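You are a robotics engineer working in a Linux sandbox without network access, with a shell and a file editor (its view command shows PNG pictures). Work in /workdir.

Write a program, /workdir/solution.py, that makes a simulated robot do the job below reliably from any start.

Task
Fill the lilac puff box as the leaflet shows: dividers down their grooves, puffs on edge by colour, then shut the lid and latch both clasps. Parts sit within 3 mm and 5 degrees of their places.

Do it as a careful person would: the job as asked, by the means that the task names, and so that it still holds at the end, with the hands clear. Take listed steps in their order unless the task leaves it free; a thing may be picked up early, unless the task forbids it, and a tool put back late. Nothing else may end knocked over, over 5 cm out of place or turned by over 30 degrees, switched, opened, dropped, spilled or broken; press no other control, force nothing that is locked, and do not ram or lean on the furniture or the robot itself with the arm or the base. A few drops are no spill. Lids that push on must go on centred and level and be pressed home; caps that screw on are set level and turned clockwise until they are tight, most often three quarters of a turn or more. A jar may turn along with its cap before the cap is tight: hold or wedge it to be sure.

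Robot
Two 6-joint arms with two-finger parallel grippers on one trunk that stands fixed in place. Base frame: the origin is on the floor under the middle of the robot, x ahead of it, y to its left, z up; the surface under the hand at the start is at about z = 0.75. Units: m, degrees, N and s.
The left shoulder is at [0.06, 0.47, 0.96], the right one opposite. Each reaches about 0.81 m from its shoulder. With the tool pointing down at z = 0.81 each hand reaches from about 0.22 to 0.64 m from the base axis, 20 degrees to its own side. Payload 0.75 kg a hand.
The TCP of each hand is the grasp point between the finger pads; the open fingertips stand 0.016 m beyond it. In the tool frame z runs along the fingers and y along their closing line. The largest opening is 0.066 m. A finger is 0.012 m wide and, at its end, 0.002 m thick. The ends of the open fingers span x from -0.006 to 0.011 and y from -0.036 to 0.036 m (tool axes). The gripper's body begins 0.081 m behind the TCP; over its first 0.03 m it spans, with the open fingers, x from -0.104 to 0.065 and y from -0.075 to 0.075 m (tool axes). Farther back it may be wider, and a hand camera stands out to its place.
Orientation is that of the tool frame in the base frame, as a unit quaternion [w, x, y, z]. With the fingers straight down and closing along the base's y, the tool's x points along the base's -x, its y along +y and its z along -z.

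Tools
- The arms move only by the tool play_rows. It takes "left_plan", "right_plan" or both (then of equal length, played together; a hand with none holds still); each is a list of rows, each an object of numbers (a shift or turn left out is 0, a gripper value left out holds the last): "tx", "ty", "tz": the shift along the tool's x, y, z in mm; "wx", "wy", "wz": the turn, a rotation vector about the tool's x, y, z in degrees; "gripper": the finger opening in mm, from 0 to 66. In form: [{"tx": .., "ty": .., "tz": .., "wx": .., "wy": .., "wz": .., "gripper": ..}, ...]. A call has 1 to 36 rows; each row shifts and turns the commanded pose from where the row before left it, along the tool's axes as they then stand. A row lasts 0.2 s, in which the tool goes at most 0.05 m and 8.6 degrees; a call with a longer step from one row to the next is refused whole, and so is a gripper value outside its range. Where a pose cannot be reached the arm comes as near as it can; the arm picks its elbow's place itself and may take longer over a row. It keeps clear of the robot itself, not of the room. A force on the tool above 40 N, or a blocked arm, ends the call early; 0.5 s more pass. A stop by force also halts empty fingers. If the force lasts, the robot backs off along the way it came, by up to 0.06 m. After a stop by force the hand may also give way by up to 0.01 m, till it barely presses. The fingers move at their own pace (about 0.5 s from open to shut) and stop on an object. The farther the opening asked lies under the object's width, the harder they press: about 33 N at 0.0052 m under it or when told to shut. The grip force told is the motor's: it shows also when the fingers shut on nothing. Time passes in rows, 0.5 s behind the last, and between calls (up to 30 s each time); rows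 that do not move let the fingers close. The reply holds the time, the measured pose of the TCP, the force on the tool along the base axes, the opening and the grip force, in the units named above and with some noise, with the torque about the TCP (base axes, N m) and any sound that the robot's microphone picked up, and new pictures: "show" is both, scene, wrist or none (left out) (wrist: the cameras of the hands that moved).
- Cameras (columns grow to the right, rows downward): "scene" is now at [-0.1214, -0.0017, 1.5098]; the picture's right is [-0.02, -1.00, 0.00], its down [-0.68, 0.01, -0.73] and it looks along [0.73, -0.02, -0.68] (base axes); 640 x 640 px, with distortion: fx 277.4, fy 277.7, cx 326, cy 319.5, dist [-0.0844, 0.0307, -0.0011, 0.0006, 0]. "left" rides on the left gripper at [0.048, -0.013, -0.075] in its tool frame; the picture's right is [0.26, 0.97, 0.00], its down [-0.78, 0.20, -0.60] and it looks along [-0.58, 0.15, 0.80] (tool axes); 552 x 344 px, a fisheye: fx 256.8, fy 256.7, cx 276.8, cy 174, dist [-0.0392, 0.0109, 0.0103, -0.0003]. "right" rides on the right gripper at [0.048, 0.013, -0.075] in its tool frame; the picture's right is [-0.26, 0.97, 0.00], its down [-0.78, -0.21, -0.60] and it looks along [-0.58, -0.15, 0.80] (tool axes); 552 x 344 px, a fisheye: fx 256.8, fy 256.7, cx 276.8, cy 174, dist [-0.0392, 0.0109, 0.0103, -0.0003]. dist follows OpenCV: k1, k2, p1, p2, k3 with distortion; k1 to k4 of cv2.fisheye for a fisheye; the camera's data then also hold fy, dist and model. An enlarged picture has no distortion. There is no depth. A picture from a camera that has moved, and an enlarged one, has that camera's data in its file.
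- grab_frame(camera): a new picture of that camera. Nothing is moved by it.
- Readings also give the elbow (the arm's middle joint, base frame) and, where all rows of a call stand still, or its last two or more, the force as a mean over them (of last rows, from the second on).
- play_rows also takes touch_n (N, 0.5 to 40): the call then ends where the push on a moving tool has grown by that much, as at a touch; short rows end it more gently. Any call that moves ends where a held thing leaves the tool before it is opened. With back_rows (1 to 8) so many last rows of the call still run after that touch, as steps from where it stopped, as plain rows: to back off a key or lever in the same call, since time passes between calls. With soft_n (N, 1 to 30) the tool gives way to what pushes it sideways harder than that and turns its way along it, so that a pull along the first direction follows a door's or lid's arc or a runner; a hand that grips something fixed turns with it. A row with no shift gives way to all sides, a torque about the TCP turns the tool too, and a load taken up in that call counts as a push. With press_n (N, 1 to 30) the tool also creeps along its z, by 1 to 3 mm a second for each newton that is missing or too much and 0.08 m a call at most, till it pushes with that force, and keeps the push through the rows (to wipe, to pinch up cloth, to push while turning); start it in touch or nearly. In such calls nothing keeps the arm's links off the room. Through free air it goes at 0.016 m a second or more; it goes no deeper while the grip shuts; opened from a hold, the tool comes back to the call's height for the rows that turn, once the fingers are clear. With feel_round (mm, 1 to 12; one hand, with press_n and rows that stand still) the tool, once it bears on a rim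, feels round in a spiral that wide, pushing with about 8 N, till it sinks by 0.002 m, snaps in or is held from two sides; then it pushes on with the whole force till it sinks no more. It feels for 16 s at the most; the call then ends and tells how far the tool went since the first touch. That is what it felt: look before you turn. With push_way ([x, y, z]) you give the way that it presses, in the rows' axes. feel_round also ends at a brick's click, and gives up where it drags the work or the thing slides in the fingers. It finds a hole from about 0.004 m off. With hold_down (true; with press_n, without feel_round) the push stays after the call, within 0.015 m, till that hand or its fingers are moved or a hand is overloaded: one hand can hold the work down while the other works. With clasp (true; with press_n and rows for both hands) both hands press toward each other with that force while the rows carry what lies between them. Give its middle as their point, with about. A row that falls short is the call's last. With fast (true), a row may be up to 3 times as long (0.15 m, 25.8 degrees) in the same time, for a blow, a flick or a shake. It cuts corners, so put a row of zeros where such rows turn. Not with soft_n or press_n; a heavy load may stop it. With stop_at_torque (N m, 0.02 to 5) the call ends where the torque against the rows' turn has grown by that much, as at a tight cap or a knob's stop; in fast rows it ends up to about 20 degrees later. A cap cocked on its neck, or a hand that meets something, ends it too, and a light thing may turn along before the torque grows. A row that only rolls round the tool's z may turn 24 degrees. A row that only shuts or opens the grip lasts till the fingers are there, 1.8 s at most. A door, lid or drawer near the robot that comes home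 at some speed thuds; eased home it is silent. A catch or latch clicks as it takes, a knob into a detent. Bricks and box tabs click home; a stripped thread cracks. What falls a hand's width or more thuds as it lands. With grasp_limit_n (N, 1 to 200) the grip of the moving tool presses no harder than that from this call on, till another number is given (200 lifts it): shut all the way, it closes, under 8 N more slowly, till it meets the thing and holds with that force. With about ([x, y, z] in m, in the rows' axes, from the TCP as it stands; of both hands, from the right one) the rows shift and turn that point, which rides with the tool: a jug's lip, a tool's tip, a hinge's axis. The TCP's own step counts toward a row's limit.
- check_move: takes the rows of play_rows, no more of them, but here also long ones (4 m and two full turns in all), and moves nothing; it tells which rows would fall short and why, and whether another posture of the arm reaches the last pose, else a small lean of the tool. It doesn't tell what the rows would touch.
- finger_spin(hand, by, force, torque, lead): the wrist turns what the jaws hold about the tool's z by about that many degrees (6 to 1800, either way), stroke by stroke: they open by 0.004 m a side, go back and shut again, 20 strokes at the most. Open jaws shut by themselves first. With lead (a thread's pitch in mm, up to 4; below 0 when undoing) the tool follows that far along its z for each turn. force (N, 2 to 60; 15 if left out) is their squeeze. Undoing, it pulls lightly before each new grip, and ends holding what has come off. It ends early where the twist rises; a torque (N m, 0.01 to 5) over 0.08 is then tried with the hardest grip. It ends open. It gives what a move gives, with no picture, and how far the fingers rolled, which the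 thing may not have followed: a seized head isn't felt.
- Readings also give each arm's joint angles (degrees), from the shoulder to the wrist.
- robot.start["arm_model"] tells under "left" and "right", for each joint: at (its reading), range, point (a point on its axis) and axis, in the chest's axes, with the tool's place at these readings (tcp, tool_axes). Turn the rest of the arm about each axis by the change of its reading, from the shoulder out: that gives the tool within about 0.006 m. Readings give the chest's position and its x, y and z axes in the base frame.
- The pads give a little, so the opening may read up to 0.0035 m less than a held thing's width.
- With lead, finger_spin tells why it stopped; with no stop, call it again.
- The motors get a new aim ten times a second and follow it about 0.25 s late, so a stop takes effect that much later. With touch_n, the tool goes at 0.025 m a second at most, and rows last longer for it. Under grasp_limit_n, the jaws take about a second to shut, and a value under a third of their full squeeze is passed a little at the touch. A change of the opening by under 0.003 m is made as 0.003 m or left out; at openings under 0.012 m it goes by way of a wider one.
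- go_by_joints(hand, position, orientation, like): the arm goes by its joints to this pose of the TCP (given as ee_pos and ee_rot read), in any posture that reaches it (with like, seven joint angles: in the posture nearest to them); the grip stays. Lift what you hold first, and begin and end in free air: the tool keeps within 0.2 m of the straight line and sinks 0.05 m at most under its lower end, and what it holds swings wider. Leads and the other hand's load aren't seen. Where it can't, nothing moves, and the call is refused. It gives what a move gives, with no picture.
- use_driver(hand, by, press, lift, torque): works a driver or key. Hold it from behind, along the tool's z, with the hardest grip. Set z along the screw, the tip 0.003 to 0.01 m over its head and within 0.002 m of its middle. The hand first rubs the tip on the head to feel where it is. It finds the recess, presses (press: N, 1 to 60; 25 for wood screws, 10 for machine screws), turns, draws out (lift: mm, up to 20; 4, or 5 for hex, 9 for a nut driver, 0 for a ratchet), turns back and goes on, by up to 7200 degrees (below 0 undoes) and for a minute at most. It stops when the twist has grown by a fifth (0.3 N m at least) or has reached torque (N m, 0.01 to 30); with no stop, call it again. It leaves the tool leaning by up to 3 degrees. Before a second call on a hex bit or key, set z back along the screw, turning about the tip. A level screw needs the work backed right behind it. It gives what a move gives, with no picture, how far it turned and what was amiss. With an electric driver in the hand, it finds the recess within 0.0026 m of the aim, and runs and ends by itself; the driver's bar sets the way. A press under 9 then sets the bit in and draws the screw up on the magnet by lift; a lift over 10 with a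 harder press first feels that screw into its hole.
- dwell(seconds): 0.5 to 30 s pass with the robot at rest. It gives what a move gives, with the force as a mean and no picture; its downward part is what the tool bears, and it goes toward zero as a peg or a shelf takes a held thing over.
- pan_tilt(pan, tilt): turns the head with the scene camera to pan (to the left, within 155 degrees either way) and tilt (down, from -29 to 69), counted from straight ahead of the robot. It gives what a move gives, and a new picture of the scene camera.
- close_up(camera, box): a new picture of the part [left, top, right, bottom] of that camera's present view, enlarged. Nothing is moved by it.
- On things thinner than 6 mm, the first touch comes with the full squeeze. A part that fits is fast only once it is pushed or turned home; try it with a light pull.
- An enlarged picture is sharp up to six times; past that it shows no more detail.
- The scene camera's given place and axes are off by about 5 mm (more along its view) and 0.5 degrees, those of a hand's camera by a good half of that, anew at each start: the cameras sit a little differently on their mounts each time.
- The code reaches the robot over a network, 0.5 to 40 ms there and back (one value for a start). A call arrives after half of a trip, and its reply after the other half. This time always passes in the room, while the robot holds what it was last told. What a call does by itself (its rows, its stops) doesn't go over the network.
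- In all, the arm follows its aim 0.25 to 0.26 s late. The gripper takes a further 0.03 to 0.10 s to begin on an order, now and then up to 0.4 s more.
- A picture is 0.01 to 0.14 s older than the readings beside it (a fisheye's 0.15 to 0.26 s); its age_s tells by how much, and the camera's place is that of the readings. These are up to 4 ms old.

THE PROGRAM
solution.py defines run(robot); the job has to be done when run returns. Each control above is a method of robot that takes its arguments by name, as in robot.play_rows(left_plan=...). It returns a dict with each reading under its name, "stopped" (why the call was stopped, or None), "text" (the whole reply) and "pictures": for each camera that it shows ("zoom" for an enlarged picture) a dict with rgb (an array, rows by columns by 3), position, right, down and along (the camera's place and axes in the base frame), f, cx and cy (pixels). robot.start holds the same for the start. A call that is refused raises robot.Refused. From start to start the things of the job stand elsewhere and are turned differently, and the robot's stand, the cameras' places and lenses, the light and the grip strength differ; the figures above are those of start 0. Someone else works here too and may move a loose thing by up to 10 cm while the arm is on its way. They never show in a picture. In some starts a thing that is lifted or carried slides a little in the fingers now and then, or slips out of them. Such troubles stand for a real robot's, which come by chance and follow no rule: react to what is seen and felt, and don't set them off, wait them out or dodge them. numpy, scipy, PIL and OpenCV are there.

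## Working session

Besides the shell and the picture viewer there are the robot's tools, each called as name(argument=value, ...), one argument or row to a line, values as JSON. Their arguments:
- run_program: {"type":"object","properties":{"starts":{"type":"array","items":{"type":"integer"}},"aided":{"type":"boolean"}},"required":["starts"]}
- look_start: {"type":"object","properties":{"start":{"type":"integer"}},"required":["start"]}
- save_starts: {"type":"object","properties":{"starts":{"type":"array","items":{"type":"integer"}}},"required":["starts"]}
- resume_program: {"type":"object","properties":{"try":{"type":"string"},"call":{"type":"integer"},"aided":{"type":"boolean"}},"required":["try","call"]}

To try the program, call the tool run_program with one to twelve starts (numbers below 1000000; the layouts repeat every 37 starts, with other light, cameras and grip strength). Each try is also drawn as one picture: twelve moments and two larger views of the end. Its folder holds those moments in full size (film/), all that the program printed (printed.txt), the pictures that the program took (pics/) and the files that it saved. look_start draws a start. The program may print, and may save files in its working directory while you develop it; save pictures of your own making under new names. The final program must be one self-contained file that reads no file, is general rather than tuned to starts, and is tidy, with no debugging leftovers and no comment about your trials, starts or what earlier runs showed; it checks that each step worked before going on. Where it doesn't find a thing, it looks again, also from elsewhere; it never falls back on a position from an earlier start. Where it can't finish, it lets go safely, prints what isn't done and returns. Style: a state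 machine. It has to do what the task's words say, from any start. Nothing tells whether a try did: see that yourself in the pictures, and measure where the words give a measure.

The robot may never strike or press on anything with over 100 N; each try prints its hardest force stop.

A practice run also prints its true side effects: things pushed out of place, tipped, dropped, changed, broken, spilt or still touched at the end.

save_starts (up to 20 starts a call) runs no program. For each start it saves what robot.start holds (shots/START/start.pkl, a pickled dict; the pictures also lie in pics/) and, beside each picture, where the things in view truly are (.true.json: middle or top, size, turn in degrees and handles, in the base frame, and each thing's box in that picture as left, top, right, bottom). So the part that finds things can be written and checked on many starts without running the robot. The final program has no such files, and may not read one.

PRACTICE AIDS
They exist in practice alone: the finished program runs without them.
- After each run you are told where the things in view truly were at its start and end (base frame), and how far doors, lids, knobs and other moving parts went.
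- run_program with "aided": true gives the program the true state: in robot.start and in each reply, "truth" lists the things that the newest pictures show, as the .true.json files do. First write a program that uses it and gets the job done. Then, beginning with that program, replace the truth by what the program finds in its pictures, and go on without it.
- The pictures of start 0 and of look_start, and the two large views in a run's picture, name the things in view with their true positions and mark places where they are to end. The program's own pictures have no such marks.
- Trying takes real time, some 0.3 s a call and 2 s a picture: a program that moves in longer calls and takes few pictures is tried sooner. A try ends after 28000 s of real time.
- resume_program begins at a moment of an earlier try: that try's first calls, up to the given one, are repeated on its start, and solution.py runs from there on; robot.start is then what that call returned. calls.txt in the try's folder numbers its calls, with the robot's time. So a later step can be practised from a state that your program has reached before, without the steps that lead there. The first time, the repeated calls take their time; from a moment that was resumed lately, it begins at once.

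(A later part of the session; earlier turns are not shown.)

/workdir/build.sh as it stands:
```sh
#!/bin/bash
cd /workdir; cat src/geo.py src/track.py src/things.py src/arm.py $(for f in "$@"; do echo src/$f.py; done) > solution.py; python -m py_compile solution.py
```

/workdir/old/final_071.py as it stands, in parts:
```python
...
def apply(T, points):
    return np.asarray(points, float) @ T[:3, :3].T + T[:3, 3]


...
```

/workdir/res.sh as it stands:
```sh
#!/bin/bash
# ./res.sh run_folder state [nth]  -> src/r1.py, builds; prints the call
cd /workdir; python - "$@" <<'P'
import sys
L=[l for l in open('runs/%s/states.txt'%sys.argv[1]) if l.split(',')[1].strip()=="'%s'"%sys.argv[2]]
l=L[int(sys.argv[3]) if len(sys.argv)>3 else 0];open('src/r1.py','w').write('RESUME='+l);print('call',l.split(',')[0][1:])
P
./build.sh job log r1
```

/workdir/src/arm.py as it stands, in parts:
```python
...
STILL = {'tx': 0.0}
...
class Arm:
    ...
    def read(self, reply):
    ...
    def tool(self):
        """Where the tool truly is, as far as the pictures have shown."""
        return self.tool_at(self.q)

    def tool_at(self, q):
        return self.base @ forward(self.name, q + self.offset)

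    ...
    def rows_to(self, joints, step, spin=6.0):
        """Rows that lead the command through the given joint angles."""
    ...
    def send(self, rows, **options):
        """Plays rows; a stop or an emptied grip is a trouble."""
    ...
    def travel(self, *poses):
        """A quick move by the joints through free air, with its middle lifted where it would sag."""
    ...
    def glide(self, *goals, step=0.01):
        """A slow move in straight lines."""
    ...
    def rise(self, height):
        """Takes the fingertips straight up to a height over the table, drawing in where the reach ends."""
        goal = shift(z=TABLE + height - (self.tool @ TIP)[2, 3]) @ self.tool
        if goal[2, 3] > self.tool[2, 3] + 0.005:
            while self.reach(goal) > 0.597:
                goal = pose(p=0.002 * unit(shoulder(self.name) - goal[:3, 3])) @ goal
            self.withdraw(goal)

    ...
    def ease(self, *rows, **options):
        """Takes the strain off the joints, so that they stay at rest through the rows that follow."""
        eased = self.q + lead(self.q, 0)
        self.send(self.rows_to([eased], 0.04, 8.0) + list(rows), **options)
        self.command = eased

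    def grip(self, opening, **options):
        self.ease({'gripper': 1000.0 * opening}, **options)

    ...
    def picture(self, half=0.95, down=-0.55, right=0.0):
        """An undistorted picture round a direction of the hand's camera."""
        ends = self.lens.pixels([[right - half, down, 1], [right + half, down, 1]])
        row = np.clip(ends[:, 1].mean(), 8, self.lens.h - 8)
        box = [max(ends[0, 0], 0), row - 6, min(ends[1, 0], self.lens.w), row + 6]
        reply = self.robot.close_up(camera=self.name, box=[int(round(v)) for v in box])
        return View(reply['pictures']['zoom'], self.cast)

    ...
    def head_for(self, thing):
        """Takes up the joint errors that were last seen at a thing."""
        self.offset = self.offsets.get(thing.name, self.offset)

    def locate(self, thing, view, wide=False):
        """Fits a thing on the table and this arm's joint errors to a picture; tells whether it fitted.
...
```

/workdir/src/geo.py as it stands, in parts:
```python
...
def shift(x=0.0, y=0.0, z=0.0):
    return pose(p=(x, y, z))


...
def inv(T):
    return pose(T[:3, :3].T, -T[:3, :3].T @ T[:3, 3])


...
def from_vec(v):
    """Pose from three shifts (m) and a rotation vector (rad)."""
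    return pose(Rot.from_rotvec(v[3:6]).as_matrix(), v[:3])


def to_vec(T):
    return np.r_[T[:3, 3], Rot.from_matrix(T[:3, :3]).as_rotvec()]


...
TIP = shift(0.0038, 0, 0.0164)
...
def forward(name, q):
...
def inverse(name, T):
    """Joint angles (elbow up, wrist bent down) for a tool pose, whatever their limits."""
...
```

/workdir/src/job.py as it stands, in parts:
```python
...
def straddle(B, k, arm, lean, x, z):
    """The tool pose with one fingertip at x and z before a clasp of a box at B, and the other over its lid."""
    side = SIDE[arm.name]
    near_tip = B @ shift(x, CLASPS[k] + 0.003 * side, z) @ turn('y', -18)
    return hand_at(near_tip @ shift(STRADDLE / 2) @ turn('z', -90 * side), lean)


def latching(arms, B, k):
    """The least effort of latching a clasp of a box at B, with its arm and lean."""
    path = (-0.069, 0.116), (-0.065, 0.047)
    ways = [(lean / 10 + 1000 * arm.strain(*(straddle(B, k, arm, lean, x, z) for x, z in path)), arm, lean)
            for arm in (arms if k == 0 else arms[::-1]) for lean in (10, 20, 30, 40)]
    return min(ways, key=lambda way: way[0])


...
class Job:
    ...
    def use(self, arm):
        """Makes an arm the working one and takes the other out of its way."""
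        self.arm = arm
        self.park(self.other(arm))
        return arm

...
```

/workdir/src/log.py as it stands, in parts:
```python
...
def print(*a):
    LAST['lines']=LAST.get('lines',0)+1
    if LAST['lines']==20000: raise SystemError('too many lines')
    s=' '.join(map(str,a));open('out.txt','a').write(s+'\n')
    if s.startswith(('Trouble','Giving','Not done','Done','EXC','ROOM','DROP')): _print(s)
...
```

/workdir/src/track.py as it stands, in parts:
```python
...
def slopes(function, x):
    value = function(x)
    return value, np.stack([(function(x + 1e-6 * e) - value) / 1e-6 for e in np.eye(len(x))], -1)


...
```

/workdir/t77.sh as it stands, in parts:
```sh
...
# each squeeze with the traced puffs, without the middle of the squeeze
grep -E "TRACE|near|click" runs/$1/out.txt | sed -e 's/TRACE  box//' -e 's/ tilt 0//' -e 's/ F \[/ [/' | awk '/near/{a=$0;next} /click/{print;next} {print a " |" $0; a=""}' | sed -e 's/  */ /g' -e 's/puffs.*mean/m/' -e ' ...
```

```bash
cd /workdir && awk '/^LATCH/{n++} n==1' runs/072_start600/out.txt | grep -E "TRACE|near|click|stopped" | sed -e 's/TRACE  box//' -e 's/ tilt 0//' -e 's/ F \[/ [/' | awk '/near/{a=$0;next} /click|stopped/{print;next} {print a " |" $0; a=""}' | sed -e 's/  */ /g' -e 's/ mean.*//' -e 's/ 779.\]/]/' | cut -c1-170 | tail -16; ls src/x*.py; head -30 src/x8.py | cut -c1-200; sed -n '/^def strain_of/,/^$/p;/^JOINT/p;/^def hand_at/,/^$/p;/^TIP/p;/^DOWN/p' src/geo.py
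```

```text
 42.0 near [-57.6 71.6 50.2] far [ 0.1 72.7 74.2] al 22.6 w 62.5 9.9 [-5. 9.7 27.5] | [372. 66.] 14.7 div 0.9 puffs 1 0 -0 0 1 0 2 0 0 -1
 42.0 near [-57.3 71.7 50.2] far [ 0. 72.6 74.2] al 22.7 w 62.2 13.6 [-4.8 7.8 26.8] | [372. 66.] 14.6 div 0.8 puffs 1 0 -0 0 1 1 2 0 0 -1
 42.0 near [-57.2 71.6 50.3] far [-0.2 72.5 74.1] al 22.7 w 61.8 16.2 [-4.9 7.1 26.9] | [372. 66.] 14.7 div 1.0 puffs 1 1 -0 1 1 1 2 0 0 -0
 42.0 near [-57.1 71.5 50.3] far [-0.1 72.4 74.2] al 22.7 w 61.8 15.6 [-4.6 7.1 27. ] | [372. 66.] 14.8 div 1.0 puffs 1 1 -0 1 0 1 2 0 0 -0
 42.0 near [-57.1 71.5 50.3] far [-0.1 72.4 74.2] al 22.7 w 61.8 15.2 [-4.1 7.3 27.3] | [372. 66.] 14.8 div 1.0 puffs 2 1 -0 1 1 1 2 0 0 -0
 42.0 near [-56.2 71.4 50.3] far [ 0.1 72.2 73.9] al 22.7 w 61.1 19.6 [-5.6 7. 26.5] | [373. 66.] 14.8 div 0.2 puffs 1 1 -0 -0 0 0 1 -1 -1 -1
 42.0 near [-55. 71.2 50.2] far [ 0.2 71.9 74.4] al 23.6 w 60.3 20.8 [-4.3 6.9 27.1] | [373. 65.] 14.7 div 0.7 puffs 1 1 -0 -0 1 0 1 -1 0 -1
 heard click
 42.0 near [-54.3 71.2 50.4] far [-0.2 71.9 74.3] al 23.8 w 59.2 27.4 [-4. 6.8 26.4] | [373. 65.] 14.4 div 0.9 puffs 0 0 -0 0 1 0 1 -1 1 -0
 55.7 near [-54.6 69.5 54.5] far [-3.9 69.9 77. ] al 23.9 w 55.5 0.0 [-0.9 1.4 -0.2] | [377. 65.] 13.3 div 0.9 puffs -2 -2 -2 -2 -1 -0 1 -0 -0 -1
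 52.0 near [-53.1 69.7 55.2] far [-6.1 70. 75.9] al 23.8 w 51.4 0.1 [-0.8 1.4 -0.9] | [377. 65.] 13.3 div 0.9 puffs -2 -2 -2 -2 -1 -0 1 -0 -0 -1
 near [-51.7 69.6 52.1] far [-4.4 69.8 74.8] al 25.6 w 52.5 2.8 [ 0.7 -7.3 10.1] | [377. 65.] 13.4 div 1.1 puffs -2 -2 -2 -2 -1 -0 1 -0 -1 -2
 near [-53.1 73.7 53.1] far [-5.8 73.6 75.2] al 25.1 w 52.2 2.1 [ 1.2 -6.5 4.2] | [377. 65.] 13.3 div 0.9 puffs -2 -2 -2 -2 -1 -0 1 -0 -0 -1
 near [-54.7 80.3 53.9] far [-7.5 80.4 75.3] al 24.4 w 51.8 0.2 [ 0.9 -4. -1.5] | [377. 65.] 13.4 div 0.8 puffs -2 -2 -3 -2 -1 -1 -0 -1 -0 -1
 near [-55.4 85.4 57.4] far [-8.4 85.3 78.2] al 23.9 w 51.4 0.1 [-1.6 1.4 -4.8] | [377. 65.] 13.4 div 0.8 puffs -2 -2 -3 -2 -1 -1 -0 -1 -0 -1
 near [-60.4 77.4 65.2] far [-0.4 77.6 91.5] al 23.6 w 65.5 0.1 [-0.8 1.6 -4.7] |TRACE latch box [377. 65.] 13.4 div 0.8 puffs -2 -2 -3 -2 -1 -1 -0 -1 -0 -1
src/x1.py
src/x2.py
src/x3.py
src/x4.py
src/x5.py
src/x6.py
src/x7.py
src/x8.py

SW=[(180,80,36,1,15,-50,66),(160,80,28,1,15,-50,66),(135,80,26,1,15,-40,66),(110,78,24,1,15,-25,66),(85,70,23,1,15,-15,66),(66,60,23,1,15,-10,66),(50,52,24,1,14,-5,66),(30,82,-4,-1,14,-10,66),(12,82,-
def lid(L,R,box):
    h=min(-62,-55-yaw_of(box.pose))
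    def G(th,r,n,s,lap,roll,w):
        tip=apply(lid_pose(th),[0.053-r/1000,0.135-lap/1000,0.0582+n/1000]);return box.pose@aim(tip,h,58,roll)@shift(y=-s*w/2000)
    L.grip(0.066,grasp_limit_n=200)
    out=lambda d:box.pose@shift(0,d,0)@inv(box.pose)
    L.travel(shift(z=0.08)@out(0.065)@G(*SW[0]),shift(z=0.03)@out(0.065)@G(*SW[0]));see('side',L,box)
    L.glide(out(0.065)@G(*SW[0]));plain('l',L,L.picture());tell('out',L,box)
    L.glide(G(*SW[0]));tell('in',L,box);plain('r',R,R.picture(0.8,-0.4));w=66
    for row in SW[1:]:
        if row[-1]!=w: w=row[-1];L.grip(w/1000)
        L.glide(G(*row));tell(row[0],L,box);plain('r %d'%row[0],R,R.picture(0.8,-0.4))
    L.glide(out(0.02)@G(*SW[-1]),0.003);tell('off',L,box);plain('r',R,R.picture(0.8,-0.4))
    L.travel(shift(z=0.06)@L.tool);box.lid=0
def latch(A,box,y,force):
    n=A.name
    F=lambda:box.pose@shift(0,y,0)
    def G(x,z,w,al=21): return F()@shift(x/1000,0,z/1000)@turn('y',-al)@shift(-w/2000)@turn('z',-90*SIDE[n])@turn('y',-10)@DOWN@inv(TIP)
    A.grip(0.066,grasp_limit_n=200)
    A.travel(G(-8,140,66));see('high',A,box,spread=(.01,.01,.05))
    A.travel(G(-8,100,66));see('over',A,box)
    A.glide(G(-7,85,66));A.glide(G(-6,74,66));tell('74',A,box)
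    way=A.tool[:3,:3].T@[0,0,-1]
    A.read(A.robot.play_rows(**{n+'_plan':[{'tx':0.}]*10},press_n=force,push_way=list(way)));tell('press',A,box)
    for w in(60,56,52,48):
        A.grip(w/1000);tell(w,A,box);print(A.width,A.reply[n+'_gripper_force'])
        if 'click' in str(A.reply.get('heard')):break
    see('shut',A,box)
DOWN = pose(np.diag([-1.0, 1.0, -1.0]))
JOINT_LOW = np.radians([-175, -104, 2, -175, -105, -175])
JOINT_HIGH = np.radians([175, 70, 178, 175, 126, 175])
TIP = shift(0.0038, 0, 0.0164)
def strain_of(name, T):
    """How far a tool pose lies beyond an arm's easy reach, or too near the robot's own body."""
    q, hand = inverse(name, T), apply(T, HAND_OUTLINE)
    trunk = np.minimum(0.16 - hand[:, 0], 0.93 - hand[:, 2])
    turret = np.minimum(0.1 - np.linalg.norm(hand[:, :2] - shoulder(name)[:2], axis=1), 1.0 - hand[:, 2])
    joints = np.maximum(EASY_LOW - q, q - EASY_HIGH)
    return max(0.0, wrist_reach(name, T) - 0.588, trunk.max(), turret.max(), 0.1 * joints.max())

def hand_at(T, tilt=0.0):
    """The tool pose with the fingertips at a frame's origin, closing along its y, the wrist leaning toward its -x."""
    return T @ turn('y', -tilt) @ DOWN @ inv(TIP)
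```

```bash
cd /workdir && grep -n "STATE latch" runs/072_start609/out.txt runs/072_start600/out.txt; sed -n 868,899p runs/072_start609/calls.txt | grep play | awk '{printf "%s:%s ", $1,$2}'; echo; sed -n 15,19p runs/072_start609/press.txt | cut -c1-330
```

```text
runs/072_start609/out.txt:538:STATE latch call 845 t 1134 goal 11
runs/072_start609/out.txt:593:STATE latch call 899 t 1174 goal 11
runs/072_start609/out.txt:598:STATE latch call 904 t 1179 goal 11
runs/072_start609/out.txt:653:STATE latch call 959 t 1226 goal 11
runs/072_start600/out.txt:482:STATE latch call 765 t 1004 goal 11
runs/072_start600/out.txt:533:STATE latch call 816 t 1048 goal 11
runs/072_start600/out.txt:538:STATE latch call 821 t 1052 goal 11
runs/072_start600/out.txt:578:STATE latch call 861 t 1088 goal 11
868:1156.0 870:1157.0 872:1158.0 874:1159.0 876:1160.0 878:1160.9 880:1161.9 882:1162.9 884:1164.8 886:1165.9 888:1167.3 890:1168.7 892:1170.1 894:1171.5 896:1172.9 898:1174.1 
('left', [{'tx': 0.024314736044162358, 'ty': -0.05966574390137147, 'tz': 0.10469914807020864, 'wx': -0.19859654826078735, 'wy': -0.0012480666410594299, 'wz': 0.045409689699365874, 'gripper': 42.0}, {'tx': 0.0}], {'grasp_limit_n': 28}, [-0.8570528316014917, 0.401633533607048, 1.9337958610124553, 0.41771956116478415, 0.34344749022
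('left', [{'gripper': 56.900000000000006}, {'tx': 0.0}, {'tx': 0.0}], {'grasp_limit_n': 8}, [-0.8609923156794629, 0.39499074721039446, 1.931993472092003, 0.42117877719413854, 0.34432150426140723, 0.4484455098498877], [-0.41, -0.57, 0.97], [0.03, 0.02, 0.07])
('left', [{'gripper': 53.099999999999994}, {'tx': 0.0}, {'tx': 0.0}], {'grasp_limit_n': 2}, [-0.8611082085610123, 0.3950884953732226, 1.9321509352168897, 0.42970338471207903, 0.33859759794714056, 0.4447858519150584], [1.54, -2.24, 1.27], [0.12, 0.07, 0.01])
('left', [{'tx': -0.3491825320927174, 'ty': 0.3657938621172855, 'tz': -2.3851689351013534, 'wx': 0.0, 'wy': 0.0, 'wz': 0.0}, {'tx': -0.3491825320927174, 'ty': 0.3657938621172855, 'tz': -2.3851689351013534, 'wx': 0.0, 'wy': 0.0, 'wz': 0.0}, {'tx': -0.3491825320927174, 'ty': 0.3657938621172855, 'tz': -2.3851689351013534, 'wx': 0.0
('left', [{'tx': -0.6524783111045376, 'ty': 0.5991315095628152, 'tz': -2.2336121224698506, 'wx': 0.0, 'wy': 0.0, 'wz': 0.0}, {'tx': -0.6524783111045376, 'ty': 0.5991315095628152, 'tz': -2.2336121224698506, 'wx': 0.0, 'wy': 0.0, 'wz': 0.0}, {'tx': -0.6524783111045376, 'ty': 0.5991315095628152, 'tz': -2.2336121224698506, 'wx': 0.0
```

```bash
cd /workdir && for f in t78.sh t79.py t80.py t81.py; do echo "== $f"; cut -c1-260 $f; done; ls runs/*/press.txt | wc -l; sed -n '/^def forward/,/^def wrist_reach/p;/^def slopes/,/^$/p;/^EASY/p;/^UPPER/p;/^FOREARM/p;/^HAND_OUT/,/^$/p' src/geo.py
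```

```text
== t78.sh
#!/bin/bash
# press phase of each squeeze with the traced puffs
grep -E "TRACE|near|click" runs/$1/out.txt | sed -e 's/TRACE  box//' -e 's/ tilt 0//' -e 's/ F \[/ [/' | awk '/near/{a=$0;next} /click/{print;next} {print a " |" $0; a=""}' | sed -e 's/  */ /g' -e 's/puffs.*mean/m/' | awk '/^ P/{print prev; prev=""; print; n=1
== t79.py
import glob,sys,numpy as np
exec(open('src/geo.py').read())
np.set_printoptions(precision=0,suppress=True,linewidth=200)
R=[]
for f in sorted(sum([glob.glob('runs/%s_*/press.txt'%a) for a in sys.argv[1:]],[])):
    L=[eval(l) for l in open(f)]
    i=1
    while i<len(L):
        if 'press_n' in L[i][2]:
            j=i
            while 'press_n' in L[j+1][2]: j+=1
            n=L[i][0];q0=np.array(L[i-1][3]);q1=np.array(L[j+1][3]);T0=forward(n,q0);T1=forward(n,q1)
            far=lambda T:max(apply(T@TIP,[(0,s*.031,0) for s in(-1,1)]),key=lambda p:p[2])
            r=unit((T0[:3,3]-shoulder(n))*[1,1,0]);t=np.cross([0,0,1],r)*SIDE[n];d=1000*(far(T1)-far(T0))
            w=T0[:3,:3]@L[i][2]['push_way'];w=w/-w[2]
            z=T0[:3,2]
            R.append((n,q0,w,d))
            print(f[5:-10].replace('_start','/'),n[0],'dist %3.0f'%(1000*np.linalg.norm((T0[:3,3]-shoulder(n))[:2])),'toolz r %5.2f t %5.2f'%(z@r,z@t),'way r %5.2f t %5.2f'%(w@r,w@t),'drift r %3.0f t %3.0f z %2.0f'%(d@r,d@t,d[2]),'Fz %2.0f'%L[j+1][4][2],np.deg
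            i=j
        i+=1
== t80.py
from lib import *
L=pickle.load(open('runs/063_start508/log.pkl','rb'))
d=Divider()
def fit(e,held,scale):
    v=logview(e);pads=pose(p=inv(held)[:3,3]*[1,0,1])@shift(z=-0.009)
    f=Fit(v,d.edges,lambda x:inv(e['mount'])@held@pads@form(d,x)@inv(pads),d.later_play*scale,np.ceil(0.04*scale*v.f[0]))
    return f,held@pads@from_vec(f.x)@inv(pads)
ref=L[21]['held']
for n in range(19,33):
    e=L[n];s=''
    for name,h in(('own',e['held0']),('ref',ref)):
        for sc in(1,3.5):
            f,H=fit(e,h,sc);x=to_vec(inv(ref)@H);s+=' | %s%.0f s %.2f n %2d (%4.1f %4.1f %4.1f)'%(name,sc,f.share,f.count,x[0]*1000,x[2]*1000,np.degrees(x[4]))
    print(n,s)
== t81.py
import glob,re,sys,numpy as np
R=[]
for f in sorted(sum([glob.glob('runs/%s_*/out.txt'%a) for a in sys.argv[1:]],[])):
    t=open(f).read()
    for m in re.finditer(r'drawn \[ *(\S+) +(\S+) +(\S+) *\].*\n((?:.*\n){1,4}?) +ends \[ *(\S+) +(\S+) +(\S+) +(\S+) +(\S+) +(\S+) *\]\n(.*)',t):
        R.append((f[5:-8],float(m[1]),float(m[3]),float(m[5]),float(m[7]),'depth' in m[11]))
A=np.array([r[1:] for r in R],float);print(len(A),'ok',A[:,4].mean())
print('drawn x',np.percentile(A[:,0],[5,25,50,75,95]).round(1),'z',np.percentile(A[:,1],[5,25,50,75,95]).round(1))
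for r in R:
    if not r[5] and '508' not in r[0] or r[1]>3.5: print(r)
93
UPPER_ARM = (0.05955, 0.3)
FOREARM = 0.3
EASY_LOW = np.radians([-171, -100, 6, -110, 18, -171])
EASY_HIGH = np.radians([171, 66, 174, 110, 122, 171])
HAND_OUTLINE = np.array([(x, s * y, z) for x, y in ((0.025, 0.06), (-0.03, 0.06), (0.07, 0.02), (-0.104, 0.02))
                         for s in (-1, 1) for z in (-0.081, -0.111)])
FINGERS = np.array([(x, s * y, TIP[2, 3] - h) for h in 0.06 * np.linspace(0, 1, 8) ** 1.5
                    for x in np.linspace(-0.0012 - 0.354 * h, 0.0088 + 0.189 * h, 3)
                    for y in (0.097 * h + 1e-5, 0.459 * h + 0.0016) for s in (-1, 1)])

def forward(name, q):
    c, s = np.cos(q), np.sin(q)
    rz = lambda i: np.array([[c[i], -s[i], 0], [s[i], c[i], 0], [0, 0, 1]])
    ry = lambda i: np.array([[c[i], 0, s[i]], [0, 1, 0], [-s[i], 0, c[i]]])
    upper = rz(0) @ ry(1)
    fore = upper @ ry(2)
    tool = fore @ rz(3) @ ry(4) @ rz(5)
    p = shoulder(name) + upper @ [UPPER_ARM[0], 0, UPPER_ARM[1]] + FOREARM * fore[:, 2] + HAND * tool[:, 2]
    return pose(tool, p)


def wrist_reach(name, T):
```

```bash
cd /workdir && cat > t83.py <<'P'
import glob,sys,numpy as np
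exec(open('src/geo.py').read())
np.set_printoptions(precision=2,suppress=True,linewidth=200)
def jac(n,q):
    T=forward(n,q);J=[]
    for i in range(6):
        d=q.copy();d[i]+=1e-5;U=forward(n,d);J.append(np.r_[U[:3,3]-T[:3,3],Rot.from_matrix(U[:3,:3]@T[:3,:3].T).as_rotvec()]/1e-5)
    return np.array(J).T
def tau(l): return -jac(l[0],np.array(l[3])).T@np.r_[l[4],l[5]]
if __name__=='__main__':
  X=[];Y=[]
  for f in sorted(sum([glob.glob('runs/%s_*/press.txt'%a) for a in sys.argv[1:]],[])):
    L=[eval(l) for l in open(f)]
    for a,b in zip(L,L[1:]):
        if a[0]!=b[0] or b[2] or len(b[1])!=4 or 'gripper' in b[1][0] or b[1][0].get('wx')!=0: continue
        qa,qb=np.array(a[3]),np.array(b[3]);T=forward(a[0],qa);U=T
        for r in b[1]: U=U@from_vec(np.r_[[r.get(k,0)/1000 for k in('tx','ty','tz')],np.radians([r.get(k,0) for k in('wx','wy','wz')])])
        dc=inverse(a[0],U)-inverse(a[0],T)
        X.append(dc-(qb-qa));Y.append(tau(b)-tau(a))
  X,Y=np.array(X),np.array(Y);print(len(X))
  for i in range(6):
    x,y=X[:,i],Y[:,i];k=np.median(y[abs(x)>np.median(abs(x))]/x[abs(x)>np.median(abs(x))]);r=y-k*x
    print(i,'K %.1f'%k,'corr %.2f'%np.corrcoef(x,y)[0,1],'x std deg %.2f'%np.degrees(x.std()),'y std %.2f'%y.std(),'res mad %.2f'%(1.48*np.median(abs(r-np.median(r)))),'offs %.2f'%np.median(r))
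P
python t83.py 063 069 070 072
```

```text
207
0 K 55.7 corr 0.40 x std deg 0.18 y std 0.46 res mad 0.40 offs 0.01
1 K 199.4 corr 0.57 x std deg 0.35 y std 1.74 res mad 0.98 offs -0.18
2 K 203.5 corr -0.18 x std deg 0.55 y std 1.71 res mad 0.95 offs -0.13
3 K 33.8 corr 0.46 x std deg 1.28 y std 0.29 res mad 0.21 offs 0.02
4 K 71.0 corr 0.56 x std deg 1.06 y std 0.95 res mad 0.66 offs -0.18
5 K 12.3 corr -0.06 x std deg 1.24 y std 0.12 res mad 0.10 offs 0.00
```

```bash
cd /workdir
cat > src/x9.py <<'P'

K0=np.array([43,265,227,10,37,10.4])*np.array([1.2,0.9,0.9,2,1.5,1.1])
def probe(job):
    box=job.box
    for k in (0,1):
        arm,lean=latching(job.arms,box.pose,k)[1:]
        at=lambda x,z:straddle(box.pose,k,arm,lean,x,z)
        job.use(arm).rise(0.13);arm.head_for(box);arm.grip(0.066,grasp_limit_n=200)
        for _ in range(2):
            arm.travel(at(-0.069,0.116));arm.locate(box,arm.picture(),wide=True)
        arm.grip(0.066)
        arm.glide(at(-0.07,0.076),step=0.02);arm.glide(at(-0.068,0.054),step=0.003)
        arm.ease(STILL);q0=arm.q.copy();c0=arm.command.copy()
        far=max([TIP@shift(y=s*arm.width/2) for s in(-1,1)],key=lambda T:(arm.tool@T)[2,3])
        def f(q):
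            T=arm.tool_at(q)@far;return np.r_[T[:3,3],to_vec(T@inv(arm.tool))[3:]]
        J=slopes(f,q0)[1]
        W=[(0,0,-z,0,0,0) for z in(5,10,15,20,25)]+[(3,0,-25,0,0,0),(-3,0,-25,0,0,0),(0,3,-25,0,0,0),(0,-3,-25,0,0,0),(0,0,-25,.4,0,0),(0,0,-25,-.4,0,0),(0,0,-25,0,.3,0),(0,0,-25,0,-.3,0),(0,0,-25,0,0,.3),(0,0,-25,0,0,-.3)]+[(0,0,-z,0,0,0) for z in(25,20,15,10,5,0,-3)]
        for w in W:
            c=c0+J.T@np.array(w,float)/K0
            rows=arm.rows_to([c],0.003,2)+[STILL]*3;arm.send(rows);arm.command=c
            open('probe.txt','a').write(repr((arm.name,c.tolist(),0,arm.q.tolist(),arm.force.tolist(),arm.reply[arm.name+'_ft_torque'],w))+'\n')
        arm.rise(0.13)
P
./res.sh 072_start609 latch; ./build.sh job log r1 tr x9
```

```text
call 846
```

resume_program(
  try="072_start609",
  call=845,
  aided=true,
)

```text
start 609: the program ran to its end; ended at 1259 s after 69 calls; force stops 0; side effects: none; picture: runs/073_start609/film.png
truly, at the start (base frame, m): lilac puff box middle [0.432, 0.078, 0.779], turned -89.0 degrees; divider middle [0.503, 0.449, 0.785], turned -82.0 degrees; divider middle [0.508, 0.411, 0.785], turned -82.0 degrees; divider middle [0.514, 0.374, 0.785], turned -82.0 degrees; divider middle [0.519, 0.336, 0.785], turned -82.0 degrees; divider middle [0.524, 0.298, 0.785], turned -82.0 degrees; brown cushion puff middle [0.509, -0.133, 0.785], turned 6.0 degrees; brown cushion puff middle [0.604, -0.28, 0.785], turned 6.0 degrees; purple cushion puff middle [0.44, -0.245, 0.785], turned 6.0 degrees; purple cushion puff middle [0.594, -0.177, 0.785], turned 6.0 degrees; pink cushion puff middle [0.524, -0.288, 0.785], turned 6.0 degrees; pink cushion puff middle [0.429, -0.141, 0.785], turned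 6.0 degrees; yellow cushion puff middle [0.514, -0.185, 0.785], turned 6.0 degrees; yellow cushion puff middle [0.599, -0.228, 0.785], turned 6.0 degrees; green cushion puff middle [0.434, -0.193, 0.785], turned 6.0 degrees; green cushion puff middle [0.519, -0.237, 0.785], turned 6.0 degrees
truly, at the end (base frame, m): lilac puff box middle [0.42, 0.068, 0.779], turned -92.0 degrees; divider middle [0.426, 0.154, 0.781], turned -92.0 degrees; divider middle [0.424, 0.111, 0.781], turned -92.0 degrees; divider middle [0.422, 0.067, 0.781], turned -92.0 degrees; divider middle [0.422, 0.024, 0.781], turned -92.0 degrees; divider middle [0.42, -0.02, 0.781], turned -92.0 degrees; brown cushion puff middle [0.426, 0.168, 0.781], turned -2.0 degrees; brown cushion puff middle [0.427, 0.185, 0.781], turned -2.0 degrees; purple cushion puff middle [0.426, 0.124, 0.781], turned -2.0 degrees; purple cushion puff middle [0.425, 0.143, 0.781], turned -2.0 degrees; pink cushion puff middle [0.425, 0.097, 0.781], turned -3.0 degrees; pink cushion puff middle [0.424, 0.08, 0.781], turned -2.0 degrees; yellow cushion puff middle [0.421, 0.037, 0.781], turned -2.0 degrees; yellow cushion puff middle [0.421, 0.055, 0.781], turned -2.0 degrees; green cushion puff middle [0.422, 0.011, 0.781], turned -1.0 degrees; green cushion puff middle [0.42, -0.008, 0.781], turned -2.0 degrees
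Done score: n 15 worst P4 2.2 P3 2.0 D0 1.7 yaw 1
```

```bash
cd /workdir && cat > t84.py <<'P'
from t83 import *
L=[eval(l) for f in sys.argv[1:] for l in open('runs/%s/probe.txt'%f)]
X=np.array([np.array(l[1])-np.array(l[3])-0 for l in L]);Y=np.array([tau(l) for l in L])
for n in('left','right'):
  m=np.array([l[0]==n for l in L])
  if not m.any(): continue
  for i in range(6):
    k,b=np.polyfit(X[m,i],Y[m,i],1);r=Y[m,i]-k*X[m,i]-b
    print(n,i,'K %.1f'%k,'zero at deg %.2f'%np.degrees(-b/k),'corr %.3f'%np.corrcoef(X[m,i],Y[m,i])[0,1],'range deg %.2f'%np.degrees(np.ptp(X[m,i])),'res %.2f'%r.std())
P
python t84.py 073_start609;  grep -E "TRACE|near|click|stopped" runs/073_start609/out.txt | sed -e 's/TRACE  box//' -e 's/ tilt 0//' -e 's/ F \[/ [/' | awk '/near/{a=$0;next} /click|stopped/{print;next} {print a " |" $0; a=""}' | sed -e 's/  */ /g' -e 's/puffs.*mean/m/' -e 's/ Y .*//' -e 's/ 779.\]/]/' | cut -c1-150 | head -60; tail -3 runs/073_start609/out.txt | cut -c1-200
```

```text
left 0 K 61.3 zero at deg 0.01 corr 0.936 range deg 2.56 res 0.21
left 1 K 241.9 zero at deg -0.82 corr 0.993 range deg 3.27 res 0.52
left 2 K 268.6 zero at deg -0.07 corr 0.985 range deg 2.56 res 0.66
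left 3 K 51.3 zero at deg 0.34 corr 0.892 range deg 2.32 res 0.22
left 4 K 99.2 zero at deg -0.18 corr 0.962 range deg 2.44 res 0.35
left 5 K 17.0 zero at deg -0.08 corr 0.677 range deg 1.55 res 0.12
right 0 K 68.8 zero at deg -0.08 corr 0.962 range deg 3.10 res 0.22
right 1 K 248.6 zero at deg -1.06 corr 0.994 range deg 4.08 res 0.65
right 2 K 238.7 zero at deg -0.24 corr 0.968 range deg 3.05 res 1.01
right 3 K 48.4 zero at deg -0.47 corr 0.948 range deg 3.80 res 0.26
right 4 K 100.3 zero at deg -0.13 corr 0.906 range deg 2.01 res 0.48
right 5 K 25.7 zero at deg -0.05 corr 0.788 range deg 1.35 res 0.14
TRUE P9 [ 0.1 -0.8  0. ] -0 90
Done score: n 15 worst P4 2.2 P3 2.0 D0 1.7 yaw 1
END t 1259 box [422.3  67.7 750. ] [ 0.   0.  -1.6]
```

```bash
cd /workdir; cp old/final_071.py /tmp/final_071.py; grep -E "TRACE|near|click|stopped" runs/073_start609/out.txt | sed -e 's/TRACE  box//' -e 's/ tilt 0//' -e 's/ F \[/ [/' | head -5 | cut -c1-150; python - <<'P'
from t83 import *
L=[eval(l) for l in open('runs/073_start609/probe.txt')]
np.set_printoptions(precision=1)
p0={}
for l in L:
    n=l[0];T=forward(n,np.array(l[3]));t=sorted(apply(T@TIP,[(0,s*.033,0) for s in(-1,1)]),key=lambda p:p[2]);p0.setdefault(n,t[1])
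    print(n[0],l[6],'far',1000*(t[1]-p0[n]),'dz %.1f'%(1000*(t[1][2]-t[0][2])),'F',np.array(l[4]),'q',np.degrees(l[3]))
P
```

```text
l (0, 0, -5, 0, 0, 0) far [0. 0. 0.] dz 23.6 F [0.2 1.1 2.5] q [-49.8  22.  109.8  17.2  27.2  30.7]
l (0, 0, -10, 0, 0, 0) far [-0.5  0.6 -0.3] dz 23.3 F [0.5 0.3 6.5] q [-49.7  22.  109.7  16.7  27.5  31.1]
l (0, 0, -15, 0, 0, 0) far [-0.8  0.6 -0.5] dz 23.0 F [ 2.6 -2.  10.6] q [-49.7  22.  109.7  16.4  27.5  30.8]
l (0, 0, -20, 0, 0, 0) far [-0.8  0.7 -1. ] dz 22.8 F [ 5.2 -3.6 15.9] q [-49.6  22.  109.6  15.9  27.6  31. ]
l (0, 0, -25, 0, 0, 0) far [-1.1  0.7 -1.2] dz 22.6 F [ 5.5 -5.  21.1] q [-49.6  22.  109.6  15.7  27.5  30.8]
l (3, 0, -25, 0, 0, 0) far [-1.1  1.  -1.2] dz 22.6 F [-2.8 -0.5 21.5] q [-49.6  22.  109.6  15.7  27.6  31. ]
l (-3, 0, -25, 0, 0, 0) far [-1.7  0.7 -0.9] dz 22.5 F [ 9.7 -4.6 22.1] q [-49.7  22.  109.6  15.8  27.7  30.4]
l (0, 3, -25, 0, 0, 0) far [-2.   1.1 -0.9] dz 22.5 F [ 5.4 -8.3 22.6] q [-49.8  22.  109.6  15.8  27.9  30.3]
l (0, -3, -25, 0, 0, 0) far [-1.6  1.2 -1. ] dz 22.3 F [ 3.2  0.5 24.5] q [-49.5  21.9 109.6  15.   27.8  31.4]
l (0, 0, -25, 0.4, 0, 0) far [-2.2  1.2 -1. ] dz 22.8 F [ 3.4 -2.5 23.1] q [-49.9  22.  109.7  16.4  28.   30.9]
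l (0, 0, -25, -0.4, 0, 0) far [-2.   1.4 -0.9] dz 22.2 F [ 1.6 -1.3 24.4] q [-49.6  21.9 109.7  15.2  27.7  30.2]
l (0, 0, -25, 0, 0.3, 0) far [-2.2  1.5 -0.9] dz 22.1 F [ 1.1 -0.2 23.5] q [-49.6  21.9 109.6  15.1  27.8  30.3]
l (0, 0, -25, 0, -0.3, 0) far [-2.3  1.4 -0.9] dz 22.5 F [ 1.7 -2.4 23. ] q [-49.8  21.9 109.6  15.8  28.1  30.6]
l (0, 0, -25, 0, 0, 0.3) far [-2.3  1.7 -0.9] dz 22.0 F [ 1.3 -1.9 25.6] q [-49.6  21.9 109.7  14.9  27.8  30.2]
l (0, 0, -25, 0, 0, -0.3) far [-2.3  1.8 -1. ] dz 22.5 F [ 0.7 -0.2 24.5] q [-49.7  21.9 109.7  15.6  28.1  31.9]
l (0, 0, -25, 0, 0, 0) far [-2.3  1.7 -0.9] dz 22.3 F [ 3.1 -3.3 25.2] q [-49.6  21.9 109.7  15.3  28.   31.4]
l (0, 0, -20, 0, 0, 0) far [-2.3  1.8 -0.8] dz 22.5 F [ 1.4  0.3 18.8] q [-49.7  21.9 109.7  15.7  28.1  30.9]
l (0, 0, -15, 0, 0, 0) far [-2.1  2.  -0.7] dz 22.5 F [-3.3  3.7 17.1] q [-49.7  21.9 109.7  15.9  28.1  30.9]
l (0, 0, -10, 0, 0, 0) far [-1.9  1.8 -0.7] dz 22.7 F [-2.7  1.5 12.4] q [-49.8  21.9 109.6  16.2  28.2  30.7]
l (0, 0, -5, 0, 0, 0) far [-1.4  1.5 -0.4] dz 23.0 F [-2.9  2.3  6. ] q [-49.8  21.9 109.6  16.7  28.1  30.8]
l (0, 0, 0, 0, 0, 0) far [ 0.8 -0.3  1.1] dz 23.8 F [-0.8  1.4  0.3] q [-49.8  21.9 109.6  17.4  27.3  30.9]
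l (0, 0, 3, 0, 0, 0) far [ 1.8 -2.   2.9] dz 24.1 F [-3.2  3.2 -1.4] q [-49.7  21.9 109.4  17.1  27.2  31.5]
r (0, 0, -5, 0, 0, 0) far [0. 0. 0.] dz 21.6 F [-0.6 -2.   3.7] q [ 59.4  39.9  77.7 -16.6  46.7 -22.2]
r (0, 0, -10, 0, 0, 0) far [-0.1 -0.2  0. ] dz 21.4 F [ 0.1 -2.7  8.5] q [ 59.3  39.8  77.8 -16.4  46.5 -22.1]
r (0, 0, -15, 0, 0, 0) far [ 0.1 -0.5 -0.3] dz 20.9 F [ 0.9 -1.2 14. ] q [ 59.2  39.8  77.6 -15.7  46.7 -22. ]
r (0, 0, -20, 0, 0, 0) far [-0.1 -0.7 -0.1] dz 20.9 F [ 4.2  3.4 19.4] q [ 59.1  39.7  77.8 -15.6  46.6 -22.1]
r (0, 0, -25, 0, 0, 0) far [-0.3 -0.7 -0.2] dz 20.5 F [ 6.7  7.  24.4] q [ 59.   39.6  77.8 -15.   46.4 -22.1]
r (3, 0, -25, 0, 0, 0) far [-0.3 -0.8 -0.1] dz 20.4 F [-1.2  0.4 24.4] q [ 59.   39.6  77.8 -15.   46.5 -22. ]
r (-3, 0, -25, 0, 0, 0) far [-0.9 -1.4 -0.2] dz 20.1 F [ 6.2 -1.5 24. ] q [ 59.   39.6  77.7 -14.7  46.8 -21.8]
r (0, 3, -25, 0, 0, 0) far [-0.8 -1.4 -0.6] dz 19.7 F [ 4.3 -0.1 27. ] q [ 58.8  39.7  77.6 -14.2  46.8 -22.1]
r (0, -3, -25, 0, 0, 0) far [-1.  -1.5 -0.4] dz 19.7 F [ 3.   6.3 24.8] q [ 58.9  39.7  77.6 -14.2  46.9 -22.1]
r (0, 0, -25, 0.4, 0, 0) far [-1.  -1.6 -0.5] dz 19.5 F [ 3.7  2.3 26.6] q [ 58.9  39.7  77.6 -14.1  46.7 -20.9]
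r (0, 0, -25, -0.4, 0, 0) far [-1.4 -1.7 -0.4] dz 20.0 F [ 4.2  4.  24.5] q [ 59.   39.6  77.7 -14.6  46.9 -22.2]
r (0, 0, -25, 0, 0.3, 0) far [-1.6 -1.6 -0.4] dz 19.4 F [ 1.1 -1.8 26.4] q [ 58.9  39.6  77.5 -14.   47.1 -22.2]
r (0, 0, -25, 0, -0.3, 0) far [-1.6 -1.7 -0.4] dz 19.4 F [ 2.7  2.2 25.9] q [ 58.9  39.7  77.5 -14.   47.2 -22.3]
r (0, 0, -25, 0, 0, 0.3) far [-1.6 -1.6 -0.5] dz 19.6 F [ 4.3  4.9 28.3] q [ 58.9  39.7  77.6 -14.1  47.1 -22.8]
r (0, 0, -25, 0, 0, -0.3) far [-1.8 -1.6 -0.2] dz 19.6 F [ 1.4 -0.3 25.9] q [ 59.   39.6  77.6 -14.3  46.9 -21.1]
r (0, 0, -25, 0, 0, 0) far [-1.9 -1.6 -0.3] dz 19.6 F [ 1.6  0.8 26.3] q [ 59.   39.6  77.6 -14.3  47.  -21.4]
r (0, 0, -20, 0, 0, 0) far [-2.  -1.5 -0.2] dz 19.8 F [ 3.3  4.5 22.1] q [ 59.   39.6  77.7 -14.5  47.  -21.7]
r (0, 0, -15, 0, 0, 0) far [-2.  -1.3 -0.4] dz 20.2 F [-0.4 -2.1 15.6] q [ 59.2  39.7  77.7 -15.   47.  -21.8]
r (0, 0, -10, 0, 0, 0) far [-2.2 -1.1 -0. ] dz 20.8 F [-0.1 -0.2 11. ] q [ 59.4  39.7  77.8 -15.8  47.1 -21.7]
r (0, 0, -5, 0, 0, 0) far [-1.8 -0.4  0.1] dz 21.1 F [-1.1 -1.4  5.7] q [ 59.4  39.7  77.7 -16.   46.9 -21.9]
r (0, 0, 0, 0, 0, 0) far [0.9 1.2 1.5] dz 22.0 F [0.3 0.4 0.6] q [ 59.4  39.7  77.8 -16.9  46.3 -22.2]
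r (0, 0, 3, 0, 0, 0) far [1.4 1.3 2.2] dz 22.3 F [-0.7 -1.3 -1.8] q [ 59.4  39.7  77.7 -17.1  46.3 -22.3]
```

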